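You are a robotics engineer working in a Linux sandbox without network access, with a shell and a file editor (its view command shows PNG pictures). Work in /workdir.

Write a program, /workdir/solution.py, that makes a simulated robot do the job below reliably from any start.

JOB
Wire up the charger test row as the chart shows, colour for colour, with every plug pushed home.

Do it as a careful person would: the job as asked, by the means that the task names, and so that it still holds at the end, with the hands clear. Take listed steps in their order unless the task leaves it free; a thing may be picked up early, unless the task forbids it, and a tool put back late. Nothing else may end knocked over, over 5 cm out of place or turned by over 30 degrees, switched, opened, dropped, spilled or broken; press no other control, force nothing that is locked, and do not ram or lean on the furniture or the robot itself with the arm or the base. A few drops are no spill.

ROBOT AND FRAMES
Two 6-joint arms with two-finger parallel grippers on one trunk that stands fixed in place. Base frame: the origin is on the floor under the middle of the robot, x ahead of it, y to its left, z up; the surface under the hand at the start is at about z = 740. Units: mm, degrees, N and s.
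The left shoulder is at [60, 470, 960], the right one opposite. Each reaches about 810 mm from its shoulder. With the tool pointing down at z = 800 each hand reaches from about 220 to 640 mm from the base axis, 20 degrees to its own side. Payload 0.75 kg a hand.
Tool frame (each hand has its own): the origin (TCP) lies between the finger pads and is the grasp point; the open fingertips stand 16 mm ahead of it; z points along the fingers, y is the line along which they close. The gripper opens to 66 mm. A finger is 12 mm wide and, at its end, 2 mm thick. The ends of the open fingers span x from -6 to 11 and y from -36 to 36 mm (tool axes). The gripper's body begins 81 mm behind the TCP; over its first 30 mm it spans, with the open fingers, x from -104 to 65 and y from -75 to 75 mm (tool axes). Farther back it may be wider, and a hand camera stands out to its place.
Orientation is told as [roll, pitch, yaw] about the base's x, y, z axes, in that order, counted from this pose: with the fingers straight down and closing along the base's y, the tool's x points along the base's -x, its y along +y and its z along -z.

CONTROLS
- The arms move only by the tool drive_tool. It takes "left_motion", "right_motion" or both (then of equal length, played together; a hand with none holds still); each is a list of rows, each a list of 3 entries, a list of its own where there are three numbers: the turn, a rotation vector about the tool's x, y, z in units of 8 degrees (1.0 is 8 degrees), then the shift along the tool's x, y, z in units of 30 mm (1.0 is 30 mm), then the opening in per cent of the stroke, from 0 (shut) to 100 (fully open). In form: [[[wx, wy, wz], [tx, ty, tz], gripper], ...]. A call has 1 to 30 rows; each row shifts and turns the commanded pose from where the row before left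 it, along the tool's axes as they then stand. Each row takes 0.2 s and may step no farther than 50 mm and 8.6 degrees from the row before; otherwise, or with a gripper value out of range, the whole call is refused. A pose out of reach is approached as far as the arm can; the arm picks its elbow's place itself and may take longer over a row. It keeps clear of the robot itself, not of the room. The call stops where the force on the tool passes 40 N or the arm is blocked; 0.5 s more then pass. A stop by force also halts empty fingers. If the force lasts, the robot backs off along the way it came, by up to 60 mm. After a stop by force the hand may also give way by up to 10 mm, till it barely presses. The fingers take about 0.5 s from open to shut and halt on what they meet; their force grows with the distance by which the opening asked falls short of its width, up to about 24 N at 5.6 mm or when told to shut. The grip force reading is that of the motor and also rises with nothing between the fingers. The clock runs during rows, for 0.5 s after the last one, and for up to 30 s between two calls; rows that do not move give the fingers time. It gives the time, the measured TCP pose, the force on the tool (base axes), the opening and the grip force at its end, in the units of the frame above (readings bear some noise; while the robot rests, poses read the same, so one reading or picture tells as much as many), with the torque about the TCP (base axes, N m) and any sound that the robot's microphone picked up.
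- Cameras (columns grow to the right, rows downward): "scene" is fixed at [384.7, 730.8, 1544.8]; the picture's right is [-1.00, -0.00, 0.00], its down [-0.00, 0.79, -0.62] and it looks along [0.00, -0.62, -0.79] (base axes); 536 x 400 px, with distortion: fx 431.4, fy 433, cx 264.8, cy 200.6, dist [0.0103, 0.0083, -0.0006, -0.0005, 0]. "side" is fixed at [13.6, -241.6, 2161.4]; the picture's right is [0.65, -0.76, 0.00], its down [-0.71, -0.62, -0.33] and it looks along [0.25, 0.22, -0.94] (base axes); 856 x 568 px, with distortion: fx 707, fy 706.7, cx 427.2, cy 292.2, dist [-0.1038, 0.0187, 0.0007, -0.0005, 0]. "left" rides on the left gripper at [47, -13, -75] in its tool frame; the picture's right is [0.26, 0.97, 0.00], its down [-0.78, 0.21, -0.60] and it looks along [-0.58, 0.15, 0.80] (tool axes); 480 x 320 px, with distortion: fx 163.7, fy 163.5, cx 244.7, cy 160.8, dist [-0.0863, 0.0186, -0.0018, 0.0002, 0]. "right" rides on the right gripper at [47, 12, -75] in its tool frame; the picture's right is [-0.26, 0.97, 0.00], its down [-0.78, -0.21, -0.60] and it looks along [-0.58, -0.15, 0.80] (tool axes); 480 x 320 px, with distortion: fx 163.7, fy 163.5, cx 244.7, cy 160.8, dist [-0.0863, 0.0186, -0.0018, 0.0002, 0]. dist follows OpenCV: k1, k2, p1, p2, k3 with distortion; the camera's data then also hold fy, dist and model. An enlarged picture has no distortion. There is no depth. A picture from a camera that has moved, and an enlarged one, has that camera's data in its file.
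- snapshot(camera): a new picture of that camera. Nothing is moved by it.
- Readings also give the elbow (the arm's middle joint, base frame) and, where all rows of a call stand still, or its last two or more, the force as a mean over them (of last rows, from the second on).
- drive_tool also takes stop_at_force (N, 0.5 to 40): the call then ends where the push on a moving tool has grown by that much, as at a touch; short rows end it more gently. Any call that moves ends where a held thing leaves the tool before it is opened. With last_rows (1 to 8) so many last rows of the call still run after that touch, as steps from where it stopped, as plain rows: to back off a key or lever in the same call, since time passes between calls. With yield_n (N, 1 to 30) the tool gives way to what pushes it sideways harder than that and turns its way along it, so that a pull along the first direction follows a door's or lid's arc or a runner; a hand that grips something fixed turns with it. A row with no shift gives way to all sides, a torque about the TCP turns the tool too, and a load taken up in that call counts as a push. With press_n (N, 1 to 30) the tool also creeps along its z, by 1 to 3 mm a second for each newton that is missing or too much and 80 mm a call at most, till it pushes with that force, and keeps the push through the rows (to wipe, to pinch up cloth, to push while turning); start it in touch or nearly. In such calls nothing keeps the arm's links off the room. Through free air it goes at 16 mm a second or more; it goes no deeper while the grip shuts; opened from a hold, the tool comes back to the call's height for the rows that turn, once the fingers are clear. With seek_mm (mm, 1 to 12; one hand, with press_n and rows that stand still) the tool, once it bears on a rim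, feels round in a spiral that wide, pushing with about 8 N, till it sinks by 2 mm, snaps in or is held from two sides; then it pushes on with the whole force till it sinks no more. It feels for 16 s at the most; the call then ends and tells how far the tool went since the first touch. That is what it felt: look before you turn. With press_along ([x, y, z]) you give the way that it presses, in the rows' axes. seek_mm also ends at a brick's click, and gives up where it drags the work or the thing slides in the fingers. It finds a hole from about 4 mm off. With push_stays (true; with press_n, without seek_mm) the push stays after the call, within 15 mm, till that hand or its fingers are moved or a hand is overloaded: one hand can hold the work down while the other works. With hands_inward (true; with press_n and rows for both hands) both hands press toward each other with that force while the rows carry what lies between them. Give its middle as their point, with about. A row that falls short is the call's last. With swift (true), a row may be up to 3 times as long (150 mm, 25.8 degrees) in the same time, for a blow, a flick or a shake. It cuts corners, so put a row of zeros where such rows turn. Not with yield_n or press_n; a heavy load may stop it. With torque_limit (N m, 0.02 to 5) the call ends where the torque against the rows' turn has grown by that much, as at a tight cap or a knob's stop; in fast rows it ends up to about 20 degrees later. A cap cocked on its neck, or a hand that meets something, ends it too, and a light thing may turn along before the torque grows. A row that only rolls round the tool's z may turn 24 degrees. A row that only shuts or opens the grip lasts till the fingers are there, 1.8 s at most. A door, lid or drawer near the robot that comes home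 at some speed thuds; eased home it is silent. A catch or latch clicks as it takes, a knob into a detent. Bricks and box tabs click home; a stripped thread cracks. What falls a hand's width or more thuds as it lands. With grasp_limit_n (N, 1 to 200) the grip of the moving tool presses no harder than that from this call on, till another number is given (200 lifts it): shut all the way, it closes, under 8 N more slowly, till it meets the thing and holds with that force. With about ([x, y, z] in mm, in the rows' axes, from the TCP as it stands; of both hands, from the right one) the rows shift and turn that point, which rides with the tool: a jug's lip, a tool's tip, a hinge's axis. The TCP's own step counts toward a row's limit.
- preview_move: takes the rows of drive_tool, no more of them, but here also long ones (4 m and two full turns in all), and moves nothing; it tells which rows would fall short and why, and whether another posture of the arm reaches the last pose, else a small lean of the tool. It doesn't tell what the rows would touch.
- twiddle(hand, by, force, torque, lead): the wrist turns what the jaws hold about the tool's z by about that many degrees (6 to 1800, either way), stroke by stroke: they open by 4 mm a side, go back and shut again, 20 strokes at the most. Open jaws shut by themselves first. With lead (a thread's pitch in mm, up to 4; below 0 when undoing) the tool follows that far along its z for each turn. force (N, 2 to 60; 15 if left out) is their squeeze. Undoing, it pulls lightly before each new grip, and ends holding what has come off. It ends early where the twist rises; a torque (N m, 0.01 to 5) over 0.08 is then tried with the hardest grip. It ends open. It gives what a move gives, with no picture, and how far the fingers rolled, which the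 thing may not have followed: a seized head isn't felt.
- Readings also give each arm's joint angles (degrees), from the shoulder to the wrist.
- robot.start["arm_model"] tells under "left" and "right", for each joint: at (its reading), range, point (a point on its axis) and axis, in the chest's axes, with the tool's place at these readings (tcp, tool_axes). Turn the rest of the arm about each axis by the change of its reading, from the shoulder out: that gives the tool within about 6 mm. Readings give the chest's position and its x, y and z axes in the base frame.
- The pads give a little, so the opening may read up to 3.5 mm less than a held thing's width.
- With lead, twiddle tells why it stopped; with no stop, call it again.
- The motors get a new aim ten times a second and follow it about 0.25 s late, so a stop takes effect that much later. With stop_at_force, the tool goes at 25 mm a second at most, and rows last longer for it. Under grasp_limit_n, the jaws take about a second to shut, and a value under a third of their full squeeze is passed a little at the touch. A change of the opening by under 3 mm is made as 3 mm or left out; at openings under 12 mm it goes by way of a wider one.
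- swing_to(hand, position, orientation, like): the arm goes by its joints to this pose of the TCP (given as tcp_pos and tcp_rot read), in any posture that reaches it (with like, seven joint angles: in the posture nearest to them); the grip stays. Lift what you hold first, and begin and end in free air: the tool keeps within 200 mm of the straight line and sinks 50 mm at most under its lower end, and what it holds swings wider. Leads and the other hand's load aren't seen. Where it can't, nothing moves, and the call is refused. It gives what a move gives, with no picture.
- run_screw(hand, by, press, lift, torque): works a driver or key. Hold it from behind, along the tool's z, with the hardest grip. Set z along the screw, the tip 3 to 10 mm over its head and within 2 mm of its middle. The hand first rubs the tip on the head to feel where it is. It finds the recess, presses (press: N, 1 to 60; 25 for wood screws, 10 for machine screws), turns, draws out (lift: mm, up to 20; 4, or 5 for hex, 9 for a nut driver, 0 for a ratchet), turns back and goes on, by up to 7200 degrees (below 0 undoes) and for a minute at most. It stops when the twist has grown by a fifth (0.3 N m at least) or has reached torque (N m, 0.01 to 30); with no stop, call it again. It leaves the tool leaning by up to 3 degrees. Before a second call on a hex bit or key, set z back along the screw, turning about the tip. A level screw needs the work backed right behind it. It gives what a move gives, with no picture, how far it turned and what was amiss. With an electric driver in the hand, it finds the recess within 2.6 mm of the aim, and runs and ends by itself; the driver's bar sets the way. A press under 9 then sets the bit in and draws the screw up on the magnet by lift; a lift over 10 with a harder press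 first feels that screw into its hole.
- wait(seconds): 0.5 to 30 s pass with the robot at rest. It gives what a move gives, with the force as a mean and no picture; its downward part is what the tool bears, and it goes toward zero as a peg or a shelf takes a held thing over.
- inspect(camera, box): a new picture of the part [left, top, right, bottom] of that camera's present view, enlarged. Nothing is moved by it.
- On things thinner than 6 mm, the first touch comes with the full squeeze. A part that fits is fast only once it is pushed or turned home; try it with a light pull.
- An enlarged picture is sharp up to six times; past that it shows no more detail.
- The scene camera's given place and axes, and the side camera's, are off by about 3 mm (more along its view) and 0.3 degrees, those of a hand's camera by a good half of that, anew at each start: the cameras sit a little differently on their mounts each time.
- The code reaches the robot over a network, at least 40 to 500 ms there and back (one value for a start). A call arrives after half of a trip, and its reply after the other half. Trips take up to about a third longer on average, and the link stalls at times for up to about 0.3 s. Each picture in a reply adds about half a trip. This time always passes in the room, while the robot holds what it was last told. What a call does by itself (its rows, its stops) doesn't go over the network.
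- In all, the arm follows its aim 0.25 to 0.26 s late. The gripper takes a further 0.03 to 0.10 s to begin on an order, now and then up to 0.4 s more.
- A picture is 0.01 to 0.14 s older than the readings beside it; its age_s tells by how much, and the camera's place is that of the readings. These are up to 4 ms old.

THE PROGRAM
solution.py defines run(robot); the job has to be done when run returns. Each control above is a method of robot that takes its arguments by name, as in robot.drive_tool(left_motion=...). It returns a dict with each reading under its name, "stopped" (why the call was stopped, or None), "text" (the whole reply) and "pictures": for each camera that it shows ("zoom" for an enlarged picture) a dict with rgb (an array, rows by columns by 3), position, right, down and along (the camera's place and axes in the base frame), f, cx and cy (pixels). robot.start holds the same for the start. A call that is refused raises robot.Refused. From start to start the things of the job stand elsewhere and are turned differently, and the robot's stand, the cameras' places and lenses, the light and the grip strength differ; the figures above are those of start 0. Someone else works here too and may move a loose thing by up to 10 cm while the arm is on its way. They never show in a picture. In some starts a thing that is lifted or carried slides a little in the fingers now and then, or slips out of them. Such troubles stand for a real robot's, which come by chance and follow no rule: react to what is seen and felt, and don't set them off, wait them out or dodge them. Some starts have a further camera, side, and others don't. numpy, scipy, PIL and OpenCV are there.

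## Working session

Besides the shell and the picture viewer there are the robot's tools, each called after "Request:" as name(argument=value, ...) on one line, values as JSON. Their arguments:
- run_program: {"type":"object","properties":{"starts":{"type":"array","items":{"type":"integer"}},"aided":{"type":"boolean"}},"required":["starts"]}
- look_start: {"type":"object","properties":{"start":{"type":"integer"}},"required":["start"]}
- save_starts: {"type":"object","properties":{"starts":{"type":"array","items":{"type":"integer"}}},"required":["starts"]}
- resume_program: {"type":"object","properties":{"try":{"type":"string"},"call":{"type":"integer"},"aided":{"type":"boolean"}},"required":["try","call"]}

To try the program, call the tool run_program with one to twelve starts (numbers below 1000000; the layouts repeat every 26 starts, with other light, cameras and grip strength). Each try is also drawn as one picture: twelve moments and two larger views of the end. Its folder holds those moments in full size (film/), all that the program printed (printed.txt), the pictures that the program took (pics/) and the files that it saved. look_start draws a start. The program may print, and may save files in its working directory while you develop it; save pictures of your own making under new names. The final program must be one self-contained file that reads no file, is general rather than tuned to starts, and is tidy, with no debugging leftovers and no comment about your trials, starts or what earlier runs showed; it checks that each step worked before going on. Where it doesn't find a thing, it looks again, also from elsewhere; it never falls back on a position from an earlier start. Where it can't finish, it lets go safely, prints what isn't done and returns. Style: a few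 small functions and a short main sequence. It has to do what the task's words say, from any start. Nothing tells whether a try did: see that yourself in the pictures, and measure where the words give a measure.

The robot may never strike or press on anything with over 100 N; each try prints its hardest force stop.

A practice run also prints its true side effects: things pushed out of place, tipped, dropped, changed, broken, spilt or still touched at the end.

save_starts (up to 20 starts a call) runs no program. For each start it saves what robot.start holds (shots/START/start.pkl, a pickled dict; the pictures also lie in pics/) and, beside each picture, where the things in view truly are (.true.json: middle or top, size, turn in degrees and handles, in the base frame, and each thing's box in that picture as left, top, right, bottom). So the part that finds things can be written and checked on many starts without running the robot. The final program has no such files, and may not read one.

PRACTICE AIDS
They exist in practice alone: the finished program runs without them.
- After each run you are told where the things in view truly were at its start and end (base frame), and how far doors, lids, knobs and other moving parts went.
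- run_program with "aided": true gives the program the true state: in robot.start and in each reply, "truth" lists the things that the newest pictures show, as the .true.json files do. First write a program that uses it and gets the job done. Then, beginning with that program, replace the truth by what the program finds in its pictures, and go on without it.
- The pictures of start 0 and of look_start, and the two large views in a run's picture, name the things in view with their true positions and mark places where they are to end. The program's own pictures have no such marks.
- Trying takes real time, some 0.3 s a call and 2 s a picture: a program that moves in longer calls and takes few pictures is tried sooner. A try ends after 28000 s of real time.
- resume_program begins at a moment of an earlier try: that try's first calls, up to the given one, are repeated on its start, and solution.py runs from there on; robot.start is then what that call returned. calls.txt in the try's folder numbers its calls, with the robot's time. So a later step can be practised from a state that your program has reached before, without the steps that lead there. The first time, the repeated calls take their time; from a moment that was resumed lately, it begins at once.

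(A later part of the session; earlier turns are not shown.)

```bash
cd /workdir && cat build.sh && wc -l src/*.py dbg.py && cat src/geo.py src/model.py
```

```text
#!/bin/bash
# dev build (with logging) by default; "./build.sh final" strips the lines marked #D
cd /workdir; S="src/geo.py src/model.py src/vision.py src/arm.py src/job.py"
if [ "$1" = final ]; then cat $S | grep -v '#D$' > solution.py; else cat $S dbg.py "$@" > solution.py; fi
cat $S dbg.py libx.py | sed "s/LOG=open('o.txt','w')/LOG=sys.stdout/" > lib.py
python3 -m py_compile solution.py
  208 src/arm.py
  158 src/geo.py
  465 src/job.py
  171 src/model.py
  261 src/vision.py
   38 dbg.py
 1301 total
from collections import Counter, namedtuple
from functools import lru_cache, partial
from itertools import combinations, product

import cv2
import numpy as np
from scipy.spatial.transform import Rotation

X, Y, Z = np.eye(3)
FINGERS_DOWN = np.diag([-1.0, 1.0, -1.0])


# ---------------------------------------------------------------- geometry

def unit(v):
    return v / (np.linalg.norm(v, axis=-1, keepdims=True) + 1e-12)


def turn(vector):
    return cv2.Rodrigues(np.array(vector, float))[0]


def euler(roll, pitch, yaw):
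    roll, pitch, yaw = np.radians([roll, pitch, yaw])
    return turn(yaw * Z) @ turn(pitch * Y) @ turn(roll * X)


def pose(position=(0, 0, 0), axes=np.eye(3)):
    T = np.eye(4)
    T[:3, :3], T[:3, 3] = axes, position
    return T


def inverse(T):
    return pose(-T[:3, :3].T @ T[:3, 3], T[:3, :3].T)


def apply(T, points):
    return np.asarray(points, float) @ T[:3, :3].T + T[:3, 3]


def moved(T, step):
    """T after a shift (mm) and a turn (rad) in its own axes."""
    return T @ pose(step[:3], turn(step[3:]))


def between(A, B):
    """The step that moves A onto B."""
    D = inverse(A) @ B
    return np.r_[D[:3, 3], Rotation.from_matrix(D[:3, :3]).as_rotvec()]


def raised(T, height):
    return pose(height * Z) @ T


def lying(x, y, yaw, z=6.0):
    return pose([x, y, z], euler(0, 0, yaw))


def heading(T):
    """The yaw of a frame, going by its y axis."""
    return np.degrees(np.arctan2(-T[0, 1], T[1, 1]))


def distance(a, b):
    return np.linalg.norm(np.subtract(a, b))


def wrapped(degrees):
    return (degrees + 180) % 360 - 180


def spread(shift, degrees):
    """Covariance of a step from its standard deviations."""
    return np.diag(np.r_[shift * np.ones(3), np.radians(degrees) * np.ones(3)] ** 2)


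def corners(low, high):
    return np.array(list(product(*zip(low, high))), float)


def crosses(origins, directions, low, high):
    """Which rays pass through a box."""
    t = np.stack([low - origins, high - origins]) / np.where(abs(directions) < 1e-9, 1e-9, directions)
    enter, leave = t.min(0).max(-1), t.max(0).min(-1)
    return (enter < leave) & (leave > 0)


def gap_to(points, low, high):
    """How far the nearest of the points is outside a box."""
    return np.maximum(low - points, points - high).max(1).min(initial=np.inf)


class Chain:
    """Kinematics of one arm, with angles in degrees."""
    JOINTS = [0, 1, 3, 4, 5, 6]

    def __init__(self, start, side):
        model = start['arm_model'][side]
        chest = np.array(start['chest position'], float)
        self.limits = np.array(model['range'])[self.JOINTS]
        self.points = np.array(model['point'])[self.JOINTS] + chest
        self.axes = unit(np.array(model['axis'])[self.JOINTS])
        self.tool = pose(model['tcp'] + chest, Rotation.from_matrix(np.transpose(model['tool_axes'])).as_matrix())
        self.start = np.array(model['at'])[self.JOINTS]
        links = self.links(-self.start)
        self.points = np.array([apply(L, p) for L, p in zip(links, self.points)])
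        self.axes = np.round([L[:3, :3] @ a for L, a in zip(links, self.axes)])
        self.tool = links[-1] @ self.tool
        self.signs = self.axes.sum(1)

    def links(self, q):
        T, out = np.eye(4), []
        for axis, point, angle in zip(self.axes, self.points, np.radians(q)):
            R = turn(axis * angle)
            T = T @ pose(point - R @ point, R)
            out.append(T)
        return out

    def forward(self, q):
        return self.links(q)[-1] @ self.tool

    def solve(self, T):
        """Elbow-up joint angles for a tool pose, or None if the arm is too short."""
        shoulder, elbow, wrist = self.points[[1, 2, 4]]
        hand = T @ inverse(self.tool)
        d = apply(hand, wrist) - shoulder
        upper, fore = elbow - shoulder, wrist - elbow
        a, b, c = (np.linalg.norm(v) for v in (upper, fore, d))
        if not abs(a - b) + 1 < c < a + b:
            return None
        lean = np.arctan2(np.hypot(d[0], d[1]), d[2]) - np.arccos((a * a + c * c - b * b) / (2 * a * c))
        bend = np.pi - np.arccos((a * a + b * b - c * c) / (2 * a * b))
        q1, q2 = np.arctan2(d[1], d[0]), lean - np.arctan2(upper[0], upper[2])
        q3 = lean + bend - np.arctan2(fore[0], fore[2]) - q2
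        W = (turn(q1 * Z) @ turn((q2 + q3) * Y)).T @ hand[:3, :3]
        return np.degrees([q1, q2, q3, np.arctan2(W[1, 2], W[0, 2]), np.arccos(np.clip(W[2, 2], -1, 1)),
                           np.arctan2(W[2, 1], -W[2, 0])]) * self.signs

    def allows(self, q):
        inside = np.all(q > self.limits[:, 0] + 1.5) and np.all(q < self.limits[:, 1] - 1.5)
        return inside and q[2] > 22 and q[4] > 10 and abs(q[3]) < 130

    def line(self, start, end, pace):
        """Joint angles along a straight line that turns the tool about the vertical the way the joints can."""
        A, middle, B = (self.forward(q) for q in (start, (start + end) / 2, end))
        swing = wrapped(heading(middle) - heading(A)) + wrapped(heading(B) - heading(middle))
        rest = between(A, pose(axes=euler(0, 0, -swing)) @ B)[3:]
        angle = np.hypot(swing, np.degrees(np.linalg.norm(rest)))
        count = int(max(distance(A[:3, 3], B[:3, 3]) / pace, angle / 7)) + 1
        qs = [start]
        for t in np.arange(1, count + 1) / count:
            axes = euler(0, 0, t * swing) @ A[:3, :3] @ turn(t * rest)
            q = end if t == 1 else self.solve(pose(A[:3, 3] + t * (B[:3, 3] - A[:3, 3]), axes))
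            if q is not None and self.allows(q):
                qs += list(np.linspace(qs[-1], q, int(abs(q - qs[-1]).max() / 14) + 2)[1:])
        return qs[1:]


# ---------------------------------------------------------------- the things of the job
# Everything is placed in the row's frame: the origin is on the bench under the middle
# of the front faces, x runs into the boxes, y to the left and z up.

PITCH = 159.5
STATIONS = (2 * PITCH, 0.0, -2 * PITCH)
SUPPLY, METER = PITCH, -PITCH
STATION_SIZE = (70.6, 53.2, 78.2)       # depth, half width, height
CASE_SIZE = (86.0, 90.3, 76.2)
BOXES = [(np.array([0, y - w, 0]), np.array([d, y + w, h]))
         for ys, (d, w, h) in ((STATIONS, STATION_SIZE), ((SUPPLY, METER), CASE_SIZE)) for y in ys]
BENCH_HEIGHT = 740.0
STAND = (np.array([-400.0, -900, 800]), np.array([181.0, 900, 832]))      # the robot's own slab, base frame


def station_dc(number):
    return 0.0, STATIONS[number - 1] + 27, 28.0


def station_usb(number):
    return 0.0, STATIONS[number - 1] - 27, 66.1


def case_socket(middle, place):
    return 0.0, middle + 100 - 40 * place, 32.0


CHART = {
    'red': (station_dc(1), case_socket(SUPPLY, 1)),
    'yellow': (case_socket(SUPPLY, 2), station_dc(2)),
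    'green': (case_socket(SUPPLY, 3), station_dc(3)),
    'black': (case_socket(SUPPLY, 4), case_socket(METER, 1)),
    'blue': (station_usb(1), case_socket(METER, 2)),
    'white': (station_usb(2), case_socket(METER, 3)),
    'orange': (case_socket(METER, 4), station_usb(3)),
}
USB = ('blue', 'white', 'orange')

# A plug's frame: the origin in the middle of its body, x toward the tip.
BODY = 13.0                             # half length of the body
TIP = 23.0


def half_size(colour):
    return np.array([BODY, 9.0 if colour in USB else 6.0, 6.0])


def seated(socket, roll=0.0):
    """The pose of a plug that is home."""
    return pose(socket - BODY * X, euler(roll, 0, 0))


TONES = {name: np.array(rgb, float) for name, rgb in {
    'wood': (190, 165, 120), 'shade': (112, 96, 68), 'grain': (165, 125, 95), 'hole': (60, 50, 40),
    'grey': (125, 135, 150), 'cream': (200, 195, 180),
    'red': (190, 66, 60), 'yellow': (216, 188, 52), 'green': (62, 142, 78), 'black': (48, 47, 46),
    'blue': (58, 98, 178), 'white': (215, 215, 213), 'orange': (228, 124, 55)}.items()}
LEADS = list(CHART)

# The hand in tool axes, as convex parts. A finger's y counts outward from its pad.
FINGER = [np.array([(s * x, y, z) for s in (1, -1) for x, y, z in part], float) for part in (
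    [(6.2, 0.8, 16.3), (6.2, 2.8, 16.3), (6, 2.5, -48), (10, 20, -16), (12, 20, -48)],
    [(12.5, 10, -20), (12.5, 20, -14), (12.5, 29, -15), (12.5, 36, -21), (12.5, 37, -32), (12.5, 5, -48)],
    [(12, 5, -40), (12, 36, -34), (14, 6, -68), (14, 40, -68)])]
HOUSING = [corners(low, high) for low, high in (
    ((-28, -75, -111), (28, 75, -81)), ((-104, -30, -130), (65, 30, -81)), ((20, -30, -90), (60, 30, -68)))]


def fingers(opening):
    return [(part + opening / 2 * Y) * [1, s, 1] for part in FINGER for s in (1, -1)]


@lru_cache
def hand_points(opening):
    return np.array([a + t * (b - a) for part in fingers(opening) + HOUSING
                     for a, b in combinations(part, 2) for t in np.linspace(0, 1, 5)])


def row_edges():
    """Points on the row's sharp edges. Each has a tangent, a direction across it, the normal
    of its face, the step in log colour across it, a side that must be unseen, and a weight."""
    edges, none = [], np.zeros(3)

    def step(a, b):
        return np.log(TONES[b] / TONES[a])

    def line(a, b, across, normal, change, gap, unseen=none, weight=1.0):
        a, b = np.array(a, float), np.array(b, float)
        count = max(2, int(np.linalg.norm(b - a) / gap))
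        for t in (np.arange(count) + 0.5) / count:
            edges.append((a + t * (b - a), unit(b - a), across, normal, change, unseen, weight))

    def ring(middle, radius, change, count):
        for angle in np.arange(count) * 2 * np.pi / count:
            out = np.cos(angle) * Y + np.sin(angle) * Z
            edges.append((middle + radius * out, np.cross(X, out), out, -X, change, none, 1.0))

    def slot(middle, change):
        for s in (1, -1):
            line(middle + 2.9 * s * Z - 6 * Y, middle + 2.9 * s * Z + 6 * Y, s * Z, -X, change, 2.5)
            line(middle + 6.7 * s * Y - 2 * Z, middle + 6.7 * s * Y + 2 * Z, s * Y, -X, change, 1.3)

    depth, half, top = STATION_SIZE
    for number, y in enumerate(STATIONS, 1):
        for z, below, above in ((17.6, 'wood', 'black'), (40.9, 'black', 'grain'), (55.8, 'grain', 'white')):
            line([0, y - half + 3, z], [0, y + half - 3, z], Z, -X, step(below, above), 6)
            for s in (1, -1):
                line([3, y + s * half, z], [depth - 3, y + s * half, z], Z, s * Y, step(below, above), 8)
        ring(station_dc(number), 7.15, step('white', 'black'), 16)
        ring(station_dc(number), 4.95, step('black', 'white'), 12)
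        slot(station_usb(number), step('hole', 'white'))
        rim = step('white', 'wood')
        for s in (1, -1):
            side = y + s * (half - 0.3)
            line([0.6, side, 20], [0.6, side, 39], s * Y, -X, step('black', 'wood'), 4, s * Y, 0.3)
            line([4, side, top - 0.5], [depth - 4, side, top - 0.5], s * Y, Z, rim, 8, s * Y, 0.3)
        line([depth - 0.5, y - half + 4, top - 0.5], [depth - 0.5, y + half - 4, top - 0.5], X, Z, rim, 8, X, 0.3)
    depth, half, top = CASE_SIZE
    for y, tone in ((SUPPLY, 'grey'), (METER, 'cream')):
        for place in (1, 2, 3, 4):
            if y == SUPPLY or place == 1:
                ring(case_socket(y, place), 3.3, step('hole', tone), 16)
            else:
                slot(case_socket(y, place), step('hole', tone))
        hue = step('wood', tone) - step('wood', tone).mean()
        line([0, y - half + 5, 0.45], [0, y + half - 5, 0.45], Z, -X, hue, 6, weight=0.4)
        for s in (1, -1):
            side = y + s * (half - 0.5)
            line([1, side, 5], [1, side, top - 5], s * Y, -X, -hue, 8, s * Y, 0.2)
    return [np.array(column, float) for column in zip(*edges)]


ROW_EDGES = row_edges()


def row_outline(eye, around=(0, 0, 0), radius=np.inf):
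    points, tangents, across, normals, steps, unseen, weights = ROW_EDGES
    sight = unit(eye - points)
    seen = ((sight * normals).sum(1) > 0.15) & ((sight * unseen).sum(1) <= 0)
    seen &= np.linalg.norm(points - around, axis=1) < radius
    for low, high in BOXES:
        seen &= ~crosses(points + 2 * normals, sight, low, high)
    return points[seen], tangents[seen], across[seen], weights[seen], steps[seen]


def plug_outline(eye, colour, rounding=2.0):
    """Points on the silhouette of a plug's rounded body and strain relief."""
    half = half_size(colour)
    core, axes, found = half - rounding, np.eye(3), []
    for k in range(3):
        i, j = (k + 1) % 3, (k + 2) % 3
        for a, b in product((1, -1), repeat=2):
            middle = a * core[i] * axes[i] + b * core[j] * axes[j]
            out = unit(np.cross(axes[k], eye - middle))
            out *= np.sign(a * out[i] + b * out[j])
            if min(a * out[i], b * out[j]) >= 0:
                found += [(middle + t * axes[k] + rounding * out, axes[k], out)
                          for t in np.linspace(-core[k], core[k], 10 if k == 0 else 8)]
    body = len(found)
    for s, x in product((1, -1), np.linspace(-22, -14.5, 5)):
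        out = s * unit(np.cross(X, eye))
        found.append((x * X + (3.9 + 0.1 * (x + BODY)) * out, unit(X + 0.1 * out), out))
    points, tangents, across = (np.array(column) for column in zip(*found))
    sight = unit(eye - points)
    relief = np.arange(len(points)) >= body
    behind = crosses(points - 60 * sight, sight, -half - 0.5, half + 0.5)
    under = crosses(points - 60 * sight, sight, np.array([-30, -3.6, -3.6]), np.array([-BODY - 1, 3.6, 3.6]))
    keep = np.where(relief, ~behind, ~under)
    return points[keep], tangents[keep], across[keep], np.where(relief, 0.5, 1.0)[keep], None
```

```bash
cd /workdir && cat src/vision.py
```

```text
# ---------------------------------------------------------------- pictures

def sample(image, uv):
    flat = np.asarray(uv, np.float32).reshape(-1, uv.shape[-2], 2)
    values = cv2.remap(image, flat, None, cv2.INTER_LINEAR)
    return values.reshape(uv.shape[:-1] + image.shape[2:])


def tone_features(rgb):
    """Two log chromas and a down-weighted log brightness."""
    r, g, b = np.moveaxis(np.log(np.maximum(rgb, 0) + 12), -1, 0)
    return np.stack([r - g, b - g, 0.3 * (r + g + b) / 3], -1)


def tone_gaps(rgb):
    """How far colours are from each lead's and, last, from the bare bench's."""
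    features = tone_features(rgb)
    gaps = [np.linalg.norm(features - tone_features(TONES[name]), axis=-1) for name in (*LEADS, 'wood', 'shade')]
    return np.array(gaps[:-2] + [np.minimum(*gaps[-2:])])


class View:
    """An undistorted picture, balanced on the bench's wood. pose is the camera's in the row's frame."""

    def __init__(self, picture, gains=1.0, balance=True):
        self.f, self.centre = picture['f'], np.array([picture['cx'], picture['cy']])
        axes = np.transpose([picture['right'], picture['down'], picture['along']])
        self.told = pose(picture['position'], Rotation.from_matrix(axes).as_matrix())
        self.pose = self.told
        rgb = cv2.GaussianBlur(np.asarray(picture['rgb'], np.float32), (0, 0), 0.6)
        self.gains = np.ones(3) * gains
        few = rgb[::4, ::4].reshape(-1, 3)
        for tolerance in (0.2, 0.08) if balance else ():
            gap = tone_features(few * self.gains) - tone_features(TONES['wood'])
            wood = (np.hypot(gap[:, 0], gap[:, 1]) < tolerance) & (abs(gap[:, 2]) < 0.18)
            if wood.mean() > 0.1:
                self.gains = TONES['wood'] / np.median(few[wood], axis=0)
        self.rgb = (rgb * self.gains).astype(np.float32)
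        self.clear = np.zeros(rgb.shape[:2], np.float32)
        self.clear[2:-2, 2:-2] = 1

    def pixels(self, points):
        """Where points given in the camera's axes show."""
        return self.f * points[..., :2] / np.maximum(points[..., 2:], 1) + self.centre

    def hide(self, points, margin=0):
        """Leave out the hull of points given in the camera's axes."""
        hull = cv2.convexHull(np.round(self.pixels(points)).astype(np.int32))
        cv2.fillConvexPoly(self.clear, hull, 0)
        if margin >= 1:
            cv2.polylines(self.clear, [hull], True, 0, int(2 * margin))

    def shows(self, uv):
        return sample(self.clear, uv) > 0.99

    def likeness(self, colour):
        """For each pixel, 0 to 1: how much nearer it is to a lead's colour than to any other."""
        gaps = tone_gaps(self.rgb)
        own, other = gaps[LEADS.index(colour)], np.delete(gaps, LEADS.index(colour), 0).min(0)
        return np.clip(0.5 + 1.5 * (other - own) / (other + own + 1e-6), 0, 1).astype(np.float32)


Fit = namedtuple('Fit', 'pose covariance found share')


def lay_out(view, eye, outline):
    """An outline as a camera at eye sees it: its points in the camera's axes, pixels and normals."""
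    points, tangents, across, weights, steps = outline(eye[:3, 3])
    local = apply(inverse(eye), points)
    uv = view.pixels(local)
    normals = unit(view.pixels(local + 0.1 * tangents @ eye[:3, :3]) - uv)[:, ::-1] * [1, -1]
    normals *= np.sign(((view.pixels(local + 0.1 * across @ eye[:3, :3]) - uv) * normals).sum(1))[:, None]
    return local, uv, normals, weights, steps


def edge_profiles(view, uv, normals, offsets, steps, likeness):
    """Edge strength along each normal: by the expected colour step, or by leaving a plug's colour."""
    def at(image, shift):
        return sample(image, uv[:, None] + (offsets + shift)[None, :, None] * normals[:, None])

    change = (at(view.rgb, 0.8) - at(view.rgb, -0.8)) / (0.5 * (at(view.rgb, 2.5) + at(view.rgb, -2.5)) + 15)
    if likeness is None:
        strength = (change * steps[:, None]).sum(2) / (steps ** 2).sum(1)[:, None]
        return strength * (at(view.clear, 2) * at(view.clear, -2) > 0.99)
    strength = np.linalg.norm(change, axis=2) * np.clip(at(likeness, -2.5) - at(likeness, 2.5), 0, 1)
    return strength * (at(view.clear, -2) > 0.99)


def strongest(profiles, offsets):
    i = np.clip(profiles.argmax(1), 1, len(offsets) - 2)
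    a, b, c = (profiles[np.arange(len(i)), i + k] for k in (-1, 0, 1))
    place = offsets[i] + (offsets[1] - offsets[0]) * np.clip((a - c) / np.minimum(2 * (a - 2 * b + c), -1e-9), -0.5, 0.5)
    return place, b * ((b >= a) & (b >= c) & (a > 0) & (c > 0))


def fit_edges(view, outline, guess, covariance, reaches, slack, likeness=None, start=None):
    """Move the camera's pose in a thing's frame until the thing's outline lies on the picture's edges.
    reaches are the search distances in pixels, slack is the model's error in mm."""
    eye, prior = guess if start is None else start, np.linalg.inv(covariance)
    for reach in reaches:
        local, uv, normals, weights, steps = lay_out(view, eye, outline)
        seen = (local[:, 2] > 20) & view.shows(uv - 2 * normals) if len(uv) else np.zeros(0, bool)
        if seen.sum() < 8:
            return Fit(guess, covariance, 0, 0.0)
        local, uv, normals, weights = local[seen], uv[seen], normals[seen], weights[seen]
        offsets = np.arange(-reach - 0.5, reach + 0.6, 0.5)
        profiles = edge_profiles(view, uv, normals, offsets, None if steps is None else steps[seen], likeness)
        gaps, strength = strongest(profiles * np.exp(-0.2 * (offsets / reach) ** 2), offsets)
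        noise = np.hypot(0.5, slack * view.f / local[:, 2])
        trust = weights * np.clip(strength / 0.2, 0, 1) ** 2 * (strength > 0.05) / noise ** 2
        sight = local / local[:, 2:]
        slope = np.c_[normals, -(normals * sight[:, :2]).sum(1)] * view.f / local[:, 2:]
        J = -np.c_[slope, np.cross(local, slope)]
        step, pull = np.zeros(6), prior @ between(eye, guess)
        for _ in range(6):
            w = trust / (1 + ((gaps - J @ step) / (reach / 4)) ** 2)
            information = J.T @ (J * w[:, None]) + prior
            step = np.linalg.solve(information, J.T @ (w * gaps) + pull)
        eye = moved(eye, step)
    good = (strength > 0.05) & (abs(gaps - J @ step) < 0.6 + noise / 2)
    return Fit(eye, np.linalg.inv(information), int(good.sum()), float(good.mean()))


def swing_search(view, eye, span):
    """The camera's pose, turned by up to span degrees, that lays most of the row's edges on the picture's."""
    local, uv, normals, weights, steps = lay_out(view, eye, row_outline)
    near = (local[:, 2] > 20) & np.all(abs(uv - view.centre) < 2 * view.f, axis=1)
    if near.sum() < 20:
        return eye
    local, normals, steps = local[near], normals[near], steps[near] / (steps[near] ** 2).sum(1)[:, None]
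    grid = np.radians(np.linspace(-span, span, 2 * int(np.radians(span) * view.f / 2 + 1) + 1))
    turns = Rotation.from_rotvec(np.stack(np.meshgrid(grid, grid, grid[::2]), -1).reshape(-1, 3)).as_matrix()
    log = np.log(cv2.GaussianBlur(view.rgb, (0, 0), 1.0) + 15)
    clear = cv2.erode(view.clear, np.ones((5, 5)))[..., None]
    gradient = [cv2.Sobel(log, -1, *order) / 8 * clear for order in ((1, 0), (0, 1))]
    scores = []
    for chunk in np.array_split(turns, len(turns) // 500 + 1):
        gx, gy = ((sample(g, view.pixels(local @ chunk)) * steps).sum(2) for g in gradient)
        along, aside = gx * normals[:, 0] + gy * normals[:, 1], gx * normals[:, 1] - gy * normals[:, 0]
        scores.append(np.clip(along - abs(aside), -0.02, 0.1).sum(1))
    return eye @ pose(axes=turns[np.concatenate(scores).argmax()])


def carried(covariance, T):
    """The covariance of steps in a frame's axes, told for the frame that lies at T in it."""
    R, (x, y, z) = T[:3, :3].T, T[:3, 3]
    A = np.block([[R, R @ np.array([[0, z, -y], [-z, 0, x], [y, -x, 0]])], [np.zeros((3, 3)), R]])
    return A @ covariance @ A.T


def fit_plug(view, colour, guess, covariance, reach):
    """Refine a plug's pose in the camera's frame. covariance is in the plug's axes, reach in mm."""
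    pixels = max(3.0, reach * view.f / guess[2, 3])
    fit = fit_edges(view, partial(plug_outline, colour=colour), inverse(guess), carried(covariance, inverse(guess)),
                    np.r_[pixels, np.geomspace(pixels, 2.5, 6), 2.5], 0.15, view.likeness(colour))
    return fit._replace(pose=inverse(fit.pose), covariance=carried(fit.covariance, inverse(fit.pose)))


def grid(corner, axes, size, cell):
    """Points of a level grid: rows run against x and columns against y from a corner, in these axes."""
    down, across = np.meshgrid(*((np.arange(int(s / cell)) + 0.5) * cell for s in size), indexing='ij')
    return corner - down[..., None] * axes[:, 0] - across[..., None] * axes[:, 1]


def colours_at(view, points):
    local = apply(inverse(view.pose), points)
    uv = view.pixels(local)
    return sample(view.rgb, uv), view.shows(uv) & (local[..., 2] > 20)


def find_row(view, cell=2.5):
    """Match the boxes' pale tops and their print in a view whose pose is in the base frame."""
    x, y = np.meshgrid(100 - np.arange(cell / 2, 110, cell), 390 - np.arange(cell / 2, 780, cell), indexing='ij')
    tops, ink = np.zeros((2,) + x.shape, np.float32)
    for low, high in BOXES:
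        tops[(x > low[0]) & (x < high[0]) & (y > low[1]) & (y < high[1])] = 1
    for middle in STATIONS:
        ink[(abs(np.hypot(y - middle, x - 35) - 24) < 0.7 * cell) | ((abs(y - middle) < 7) & (abs(x - 35) < 12))] = 1
    for middle in (SUPPLY, METER):
        ink[(abs(y - middle) < 70) & ((abs(x - 61) < 14) | (abs(x - 21) < 7))] = 1
    best = (-1.0, None)
    for yaw in np.arange(-20, 20.1, 1.5):
        axes = euler(0, 0, yaw)
        corner = axes @ [850, 650, BENCH_HEIGHT + 77]
        rgb, seen = colours_at(view, grid(corner, axes, (550, 1300), cell))
        log = np.log(rgb + 8)
        pale = np.clip(log[..., 2] - log[..., 0], -0.45, -0.1) * seen - 0.45 * ~seen
        light = log.mean(2)
        dark = np.minimum(cv2.morphologyEx(light, cv2.MORPH_CLOSE, np.ones((7, 7))) - light, 0.6) * (pale > -0.3)
        score = sum(cv2.matchTemplate(np.float32(image), pattern, cv2.TM_CCOEFF_NORMED)
                    for image, pattern in ((pale, tops), (cv2.blur(np.float32(dark), (3, 3)), ink)))
        _, peak, _, (j, i) = cv2.minMaxLoc(score)
        if peak > best[0]:
            best = (peak, pose(corner - axes @ [i * cell + 100, j * cell + 390, 77], axes))
    return best


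class Bench:
    """A map of the bench top in front of the row: the lead that each cell last showed."""
    CELL, CORNER, BARE = 1.5, np.array([0, 660, 6.0]), len(LEADS)
    POINTS = grid(CORNER, np.eye(3), (450, 1320), CELL)

    def __init__(self):
        self.cells = np.full(self.POINTS.shape[:2], self.BARE, np.float32)

    def paint(self, view, row, obstacles):
        rgb, seen = colours_at(view, self.POINTS)
        points = self.POINTS[seen]
        sight = unit(view.pose[:3, 3] - points)
        good = (sight[:, 2] > 0.55) & (apply(row, points)[:, 0] > STAND[1][0] - 14)
        good &= ~crosses(apply(row, points), sight @ row[:3, :3].T, *STAND)
        near = points[:, 0] > min(view.pose[0, 3], 0) - 150
        for low, high in obstacles:
            good[near] &= ~crosses(points[near], sight[near], low, high)
        seen[seen] = good
        self.cells[seen] = tone_gaps(rgb[seen]).argmin(0)

    def wipe(self, colour, point, radius):
        near = np.linalg.norm(self.POINTS[..., :2] - point[:2], axis=2) < radius
        self.cells[near & (self.cells == LEADS.index(colour))] = self.BARE

    def shares(self, mask, places, xs, ys):
        """For each place (x, y, yaw), the mean of a mask over a lattice of points laid there."""
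        places = np.atleast_2d(places)
        lattice = np.array([complex(x, y) for x in xs for y in ys])
        at = (places[:, 0] + 1j * places[:, 1])[:, None] + np.exp(1j * np.radians(places[:, 2:])) * lattice
        uv = np.stack([self.CORNER[1] - at.imag, self.CORNER[0] - at.real], -1) / self.CELL - 0.5
        return sample(np.float32(mask), uv).mean(1)

    def foreign(self, colour):
        return (self.cells != LEADS.index(colour)) & (self.cells != self.BARE)

    def plugs(self, colour):
        """Poses of the patches of a colour that are shaped like a plug with its cord."""
        own, half = np.float32(self.cells == LEADS.index(colour)), half_size(colour)[1]
        mass, soft = (cv2.GaussianBlur(own, (0, 0), size / self.CELL) for size in (5, 1.5))
        found = []
        for peak in self.POINTS[(mass > 0.48) & (mass == cv2.dilate(mass, np.ones((17, 17))))][:30]:
            places = np.array(list(product(*(p + np.arange(-6, 7, 2) for p in peak[:2]), range(0, 360, 10))))
            inside = np.linspace(-11, 11, 6), (2 - half, 0, half - 2)
            outside = (-30, -20, -10, 0, 10), (-half - 7, half + 7)
            body, halo = (self.shares(soft, places, *lattice) for lattice in (inside, outside))
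            tail = self.shares(soft, places, np.linspace(-34, -17, 6), [0])
            nose = self.shares(soft, places, (26, 30), (-3, 3))
            i = np.argmax(body + 0.5 * tail - 0.5 * halo - 0.2 * nose)
            covered = self.shares(self.foreign(colour), places[i], *inside)[0]
            bare = self.shares(self.cells == self.BARE, places[i], *outside)[0]
            plug = lying(*places[i])
            if body[i] + 0.7 * covered > 0.68 and tail[i] > 0.3 and halo[i] < 0.3 and bare > 0.3 \
                    and all(distance(plug[:3, 3], other[:3, 3]) > 18 for other in found):
                found.append(plug)
        return found

    def clutter(self, colour, plug, along=0.0):
        """The share of the fingers' way to a plug that other things take up."""
        place, half = (*plug[:2, 3], heading(plug)), half_size(colour)[1]
        xs, beside = along + np.linspace(-8, 8, 9), np.arange(half + 4, half + 13, 2)
        return (self.shares(self.foreign(colour), place, xs, np.linspace(-half - 2, half + 2, 9))[0]
                + self.shares(self.cells != self.BARE, place, xs, np.r_[beside, -beside])[0]) / 2
```

```bash
cd /workdir && cat src/arm.py dbg.py
```

```text
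# ---------------------------------------------------------------- the robot

class Calibration:
    """A Kalman filter over the row's place and, for each arm, its joint offsets and camera mount."""

    def __init__(self, row):
        arm = np.r_[0.6, 0.6, 0.8, 2.0, 1.5, 2.0, [1.7] * 3, np.radians([0.2] * 3)]
        self.x = np.r_[row[:3, 3], heading(row), np.zeros(24)]
        self.P = np.diag(np.r_[9, 9, 2, 0.8, arm, arm] ** 2)

    @staticmethod
    def split(x, side):
        first = 4 if side == 'left' else 16
        return pose(x[:3], euler(0, 0, x[3])), x[first:first + 6], x[first + 6:first + 12]

    def camera(self, arm, view, x):
        row, offsets, mount = self.split(x, arm.side)
        error = arm.chain.forward(arm.joints + offsets) @ inverse(arm.chain.forward(arm.joints))
        return inverse(row) @ moved(error @ view.told, mount)

    def update(self, arm, view, span=0.0):
        """Fit the row in a view of this arm's camera, and learn from the fit if it is sound."""
        guess = view.pose
        A = np.transpose([between(guess, self.camera(arm, view, self.x + 0.001 * e)) / 0.001 for e in np.eye(28)])
        S = A @ self.P @ A.T + spread(0.5, 0.15)
        reach = max(3.0, view.f / 60)
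        fit = fit_edges(view, row_outline, guess, S, np.r_[reach, np.geomspace(reach, 2, 5)], 0.6,
                        start=swing_search(view, guess, span) if span else None)
        step = between(guess, fit.pose)
        weight = np.linalg.inv(S)
        if fit.found < 20 or fit.share < 0.4 or step @ weight @ step > 30:
            return None
        gain = self.P @ A.T @ weight
        self.x = self.x + gain @ step
        self.P = self.P - gain @ (S - fit.covariance) @ gain.T + 1e-4 * np.diag(np.diag(self.P))
        view.pose = fit.pose
        return fit


class Setback(Exception):
    """A step that did not work. The hand lets go and the step is planned anew."""


class Arm:
    """One arm with its camera. Poses are true ones in the row's frame unless they are called read."""
    PLAY = np.array([0.15, 0.85, 0.5, 0.25, 0.25, 0.2])       # half the friction dead band of each joint
    SAFE = 112.0                                              # a height of the TCP that clears everything

    def __init__(self, robot, side, calibration):
        self.robot, self.side, self.calibration = robot, side, calibration
        self.chain = Chain(robot.start, side)
        self.sounds = ''
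        self.note(robot.start)
        self.aim, self.grip = self.read, 66.0
        self.lens = robot.start['pictures'][side]
        first = View(self.lens)
        self.gains = first.gains
        self.mount = inverse(self.chain.forward(self.chain.start)) @ first.told

    def note(self, reply):
        self.reply = reply
        self.read = pose(reply[self.side + '_tcp_pos'], euler(*reply[self.side + '_tcp_rot']) @ FINGERS_DOWN)
        self.joints = np.array(reply[self.side + '_joint angles'])[Chain.JOINTS]
        self.opening = reply[self.side + '_opening']
        self.sounds += str(reply.get('heard', ''))

    @property
    def errors(self):
        return self.calibration.split(self.calibration.x, self.side)

    @property
    def tool(self):
        row, offsets, _ = self.errors
        error = self.chain.forward(self.joints + offsets) @ inverse(self.chain.forward(self.joints))
        return inverse(row) @ error @ self.read

    @property
    def camera(self):
        """The camera's pose in the tool's frame."""
        return moved(self.mount, self.errors[2])

    def solve(self, T):
        """The joint readings for a pose, or None where it is beyond the arm or near a singularity."""
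        row, offsets, _ = self.errors
        q = self.chain.solve(row @ T)
        return q - offsets if q is not None and self.chain.allows(q - offsets) else None

    def strain(self, T):
        """0 for an easy posture, more toward the limits."""
        q = self.solve(T)
        if q is None:
            return np.inf
        limits = np.maximum(0, np.maximum(self.chain.limits[:, 0] - q, q - self.chain.limits[:, 1]) + 14).sum() / 8
        return limits + max(0, 55 - q[2]) / 14 + max(0, 25 - q[4]) / 8

    def drive(self, reads, pace=45.0):
        """Play read poses in rows of at most pace mm. Raises a Setback if something stops the hand."""
        rows, aims = [], [self.aim]
        for T in reads:
            start, whole = aims[-1], between(aims[-1], T)
            count = int(max(np.linalg.norm(whole[:3]) / pace, np.degrees(np.linalg.norm(whole[3:])) / 8.4)) + 1
            aims += [moved(start, whole * (i + 1) / count) for i in range(count)]
        for a, b in zip(aims, aims[1:]):
            step = between(a, b)
            rows.append([(np.degrees(step[3:]) / 8).tolist(), (step[:3] / 30).tolist(), self.grip / 0.66])
        for first in range(0, len(rows), 30):
            self.note(self.robot.drive_tool(**{self.side + '_motion': rows[first:first + 30]}))
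            if self.reply['stopped']:
                self.aim = self.read
                log('STOP', self.side, self.reply['stopped'], self.tool[:3, 3])  #D
                raise Setback(self.reply['stopped'])
            if 'reach' in self.reply['text']: log('SHORT', brief(self))  #D
        self.aim = aims[-1]

    def move(self, *goals, pace=40.0):
        """Go through poses on straight lines, as far as the arm's reach allows that."""
        qs = [self.chain.solve(self.aim)]
        for goal in goals:
            q = self.solve(goal)
            if q is not None:
                qs += self.chain.line(qs[-1], q, pace)
        if q is None:
            raise Setback('out of reach')
        self.drive([self.chain.forward(q) for q in qs[1:] + qs[-1:]])
        read = self.chain.solve(self.read)
        self.aim = self.chain.forward(read + np.clip(qs[-1] - read, -1.3 * self.PLAY, 1.3 * self.PLAY))

    def above(self, T):
        return raised(T, max(0, self.SAFE - T[2, 3]))

    def travel(self, goal, pace=40.0):
        """Go to a pose, over the top unless it is close by."""
        step = between(self.tool, goal)
        if distance(self.tool[:2, 3], goal[:2, 3]) < 25 and np.linalg.norm(step[3:]) < 0.3:
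            self.move(goal, pace=pace / 2)
        else:
            self.move(self.above(self.tool), self.above(goal), goal, pace=pace)

        self.grip = float(opening)
        self.drive([self.aim] * 4)

    def look(self, point=None, zoom=1.0, balance=False):
        """A picture, enlarged around a point of the row's frame, with the fingers masked."""
        size = np.array(self.lens['rgb'].shape[1::-1])
        middle = size / 2
        if point is not None:
            local = apply(inverse(self.tool @ self.camera), point)
            ray = local[:2] / max(local[2], 1)
            k1, k2 = self.lens['dist'][:2]
            r2 = min(ray @ ray, 4)
            middle = self.lens['f'] * ray * (1 + k1 * r2 + k2 * r2 ** 2) + [self.lens['cx'], self.lens['cy']]
        half = size / zoom / 2
        middle = np.clip(middle, half, size - half)
        box = [int(round(v)) for v in np.r_[middle - half, middle + half]]
        reply = self.robot.inspect(camera=self.side, box=box)
        view = View(reply['pictures']['zoom'], self.gains, balance)
        self.gains = view.gains
        view.pose = self.calibration.camera(self, view, self.calibration.x)
        for part in fingers(self.opening):
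            view.hide(apply(inverse(self.camera), part), view.f / 160)
        return view


class Glide:
    """Fine moves of a point of the tool. The wrist rests, while each of the three big joints
    is aimed past its friction, whose share is learnt from step to step."""

    def __init__(self, arm, point, goal, offset):
        """Start with the point at an offset from where the goal pose has it."""
        self.arm, self.point = arm, point
        self.lead, self.way = np.zeros(3), np.zeros(3)
        self.head_for(goal)
        q = self.joints.copy()
        q[:3] += np.linalg.solve(self.slopes(q), offset)
        row, offsets, _ = arm.errors
        arm.travel(inverse(row) @ arm.chain.forward(q + offsets), pace=30)

    def head_for(self, goal):
        self.target, self.joints = apply(goal, self.point), self.arm.solve(goal)
        if self.joints is None:
            raise Setback('out of reach')

    @property
    def error(self):
        return apply(self.arm.tool, self.point) - self.target

    @property
    def push(self):
        """How far the aim leads the point beyond what friction needs, in mm."""
        return self.slopes(self.arm.joints) @ self.lead

    def slopes(self, q):
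        places = np.array([apply(self.arm.chain.forward(q + 0.01 * e), self.point) for e in np.eye(4, 6, -1)])
        return self.arm.errors[0][:3, :3].T @ (places[1:] - places[0]).T / 0.01

    def reading(self):
        return (self.arm.chain.solve(self.arm.read)[:3] + self.arm.joints[:3]) / 2

    def step(self, shift, gain=0.4):
        wanted = np.linalg.solve(self.slopes(self.arm.joints), shift)
        self.way = np.where(abs(wanted) > 0.03, np.sign(wanted), self.way)
        goal = self.reading() + wanted
        aim = np.r_[goal + self.lead + self.way * Arm.PLAY[:3], self.joints[3:]]
        self.arm.drive([self.arm.chain.forward(aim)], pace=max(1.5, np.linalg.norm(shift) / 2))
        self.lead = self.lead + gain * (goal - self.reading())


import pickle, time, sys
np.set_printoptions(precision=2, suppress=True, linewidth=200)
LOG=open('o.txt','w'); NPIC=[0]; T0=time.time()
def log(*a): print(*a,file=LOG,flush=True)
def rpyof(T): return Rotation.from_matrix(T[:3,:3]).as_euler('xyz',degrees=True).round(1)
def pp(T): return f'{T[:3,3].round(1)} {rpyof(T)}'
def brief(a): return [l for l in a.reply['text'].split('\n') if not l.startswith(('left','right','chest','time'))]
def overlay(view,items,k=1):
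    im=np.clip(view.rgb[:,:,::-1],0,255).astype(np.uint8).copy()
    im=cv2.resize(im,None,fx=k,fy=k,interpolation=cv2.INTER_CUBIC)
    cs,_=cv2.findContours(cv2.resize((view.clear>0).astype(np.uint8),None,fx=k,fy=k,interpolation=0),cv2.RETR_LIST,cv2.CHAIN_APPROX_NONE); cv2.drawContours(im,cs,-1,(255,255,0),1)
    for eye,outline,col in items:
        local,uv,*_=lay_out(view,eye,outline)
        for u,z in zip(uv,local[:,2]):
            if z>20 and abs(u).max()<3000: cv2.circle(im,tuple(np.round((u+.5)*k-.5).astype(int)),1,col,-1)
    return im
def show(view,name,row=False,plug=None):
    it=[(view.pose,row_outline,(0,255,0))] if row else []
    if plug: it.append((inverse(plug[1]),partial(plug_outline,colour=plug[0]),(255,0,255)))
    NPIC[0]+=1; cv2.imwrite(f'd{NPIC[0]:03d}_{name}.jpg',overlay(view,it)); log(f'    [d{NPIC[0]:03d}]')
def mapimage(b):
    pal=np.array([TONES[c][::-1] for c in LEADS]+[TONES['wood'][::-1]*0.7],np.uint8); im=pal[b.cells.astype(int)].copy()
    for c in LEADS:
        for p in b.plugs(c):
            u=[tuple(int(v) for v in ((b.CORNER-q)[1::-1]/b.CELL)) for q in (p[:3,3],apply(p,35*X))]; cv2.arrowedLine(im,*u,(255,0,255),1,tipLength=0.3)
    return im
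def showmap(cell):
    NPIC[0]+=1; cv2.imwrite(f'd{NPIC[0]:03d}_map.png',mapimage(cell.bench)); log(f'    [d{NPIC[0]:03d}] map',{c:len(cell.bench.plugs(c)) for c in LEADS})
def final_pictures(robot,cell):
    showmap(cell)
    for c in ('side','scene'):
        p=robot.start['pictures'].get(c)
        if p is None: continue
        V=View(p); u=V.pixels(apply(inverse(V.told)@cell.row,corners((-200,-400,0),(20,400,70)))); s=np.array(p['rgb'].shape[1::-1])
        box=np.r_[np.clip(u.min(0),0,s),np.clip(u.max(0),0,s)]
        cv2.imwrite(f'end_{c}.jpg',robot.inspect(camera=c,box=[int(x) for x in box])['pictures']['zoom']['rgb'][:,:,::-1])
```

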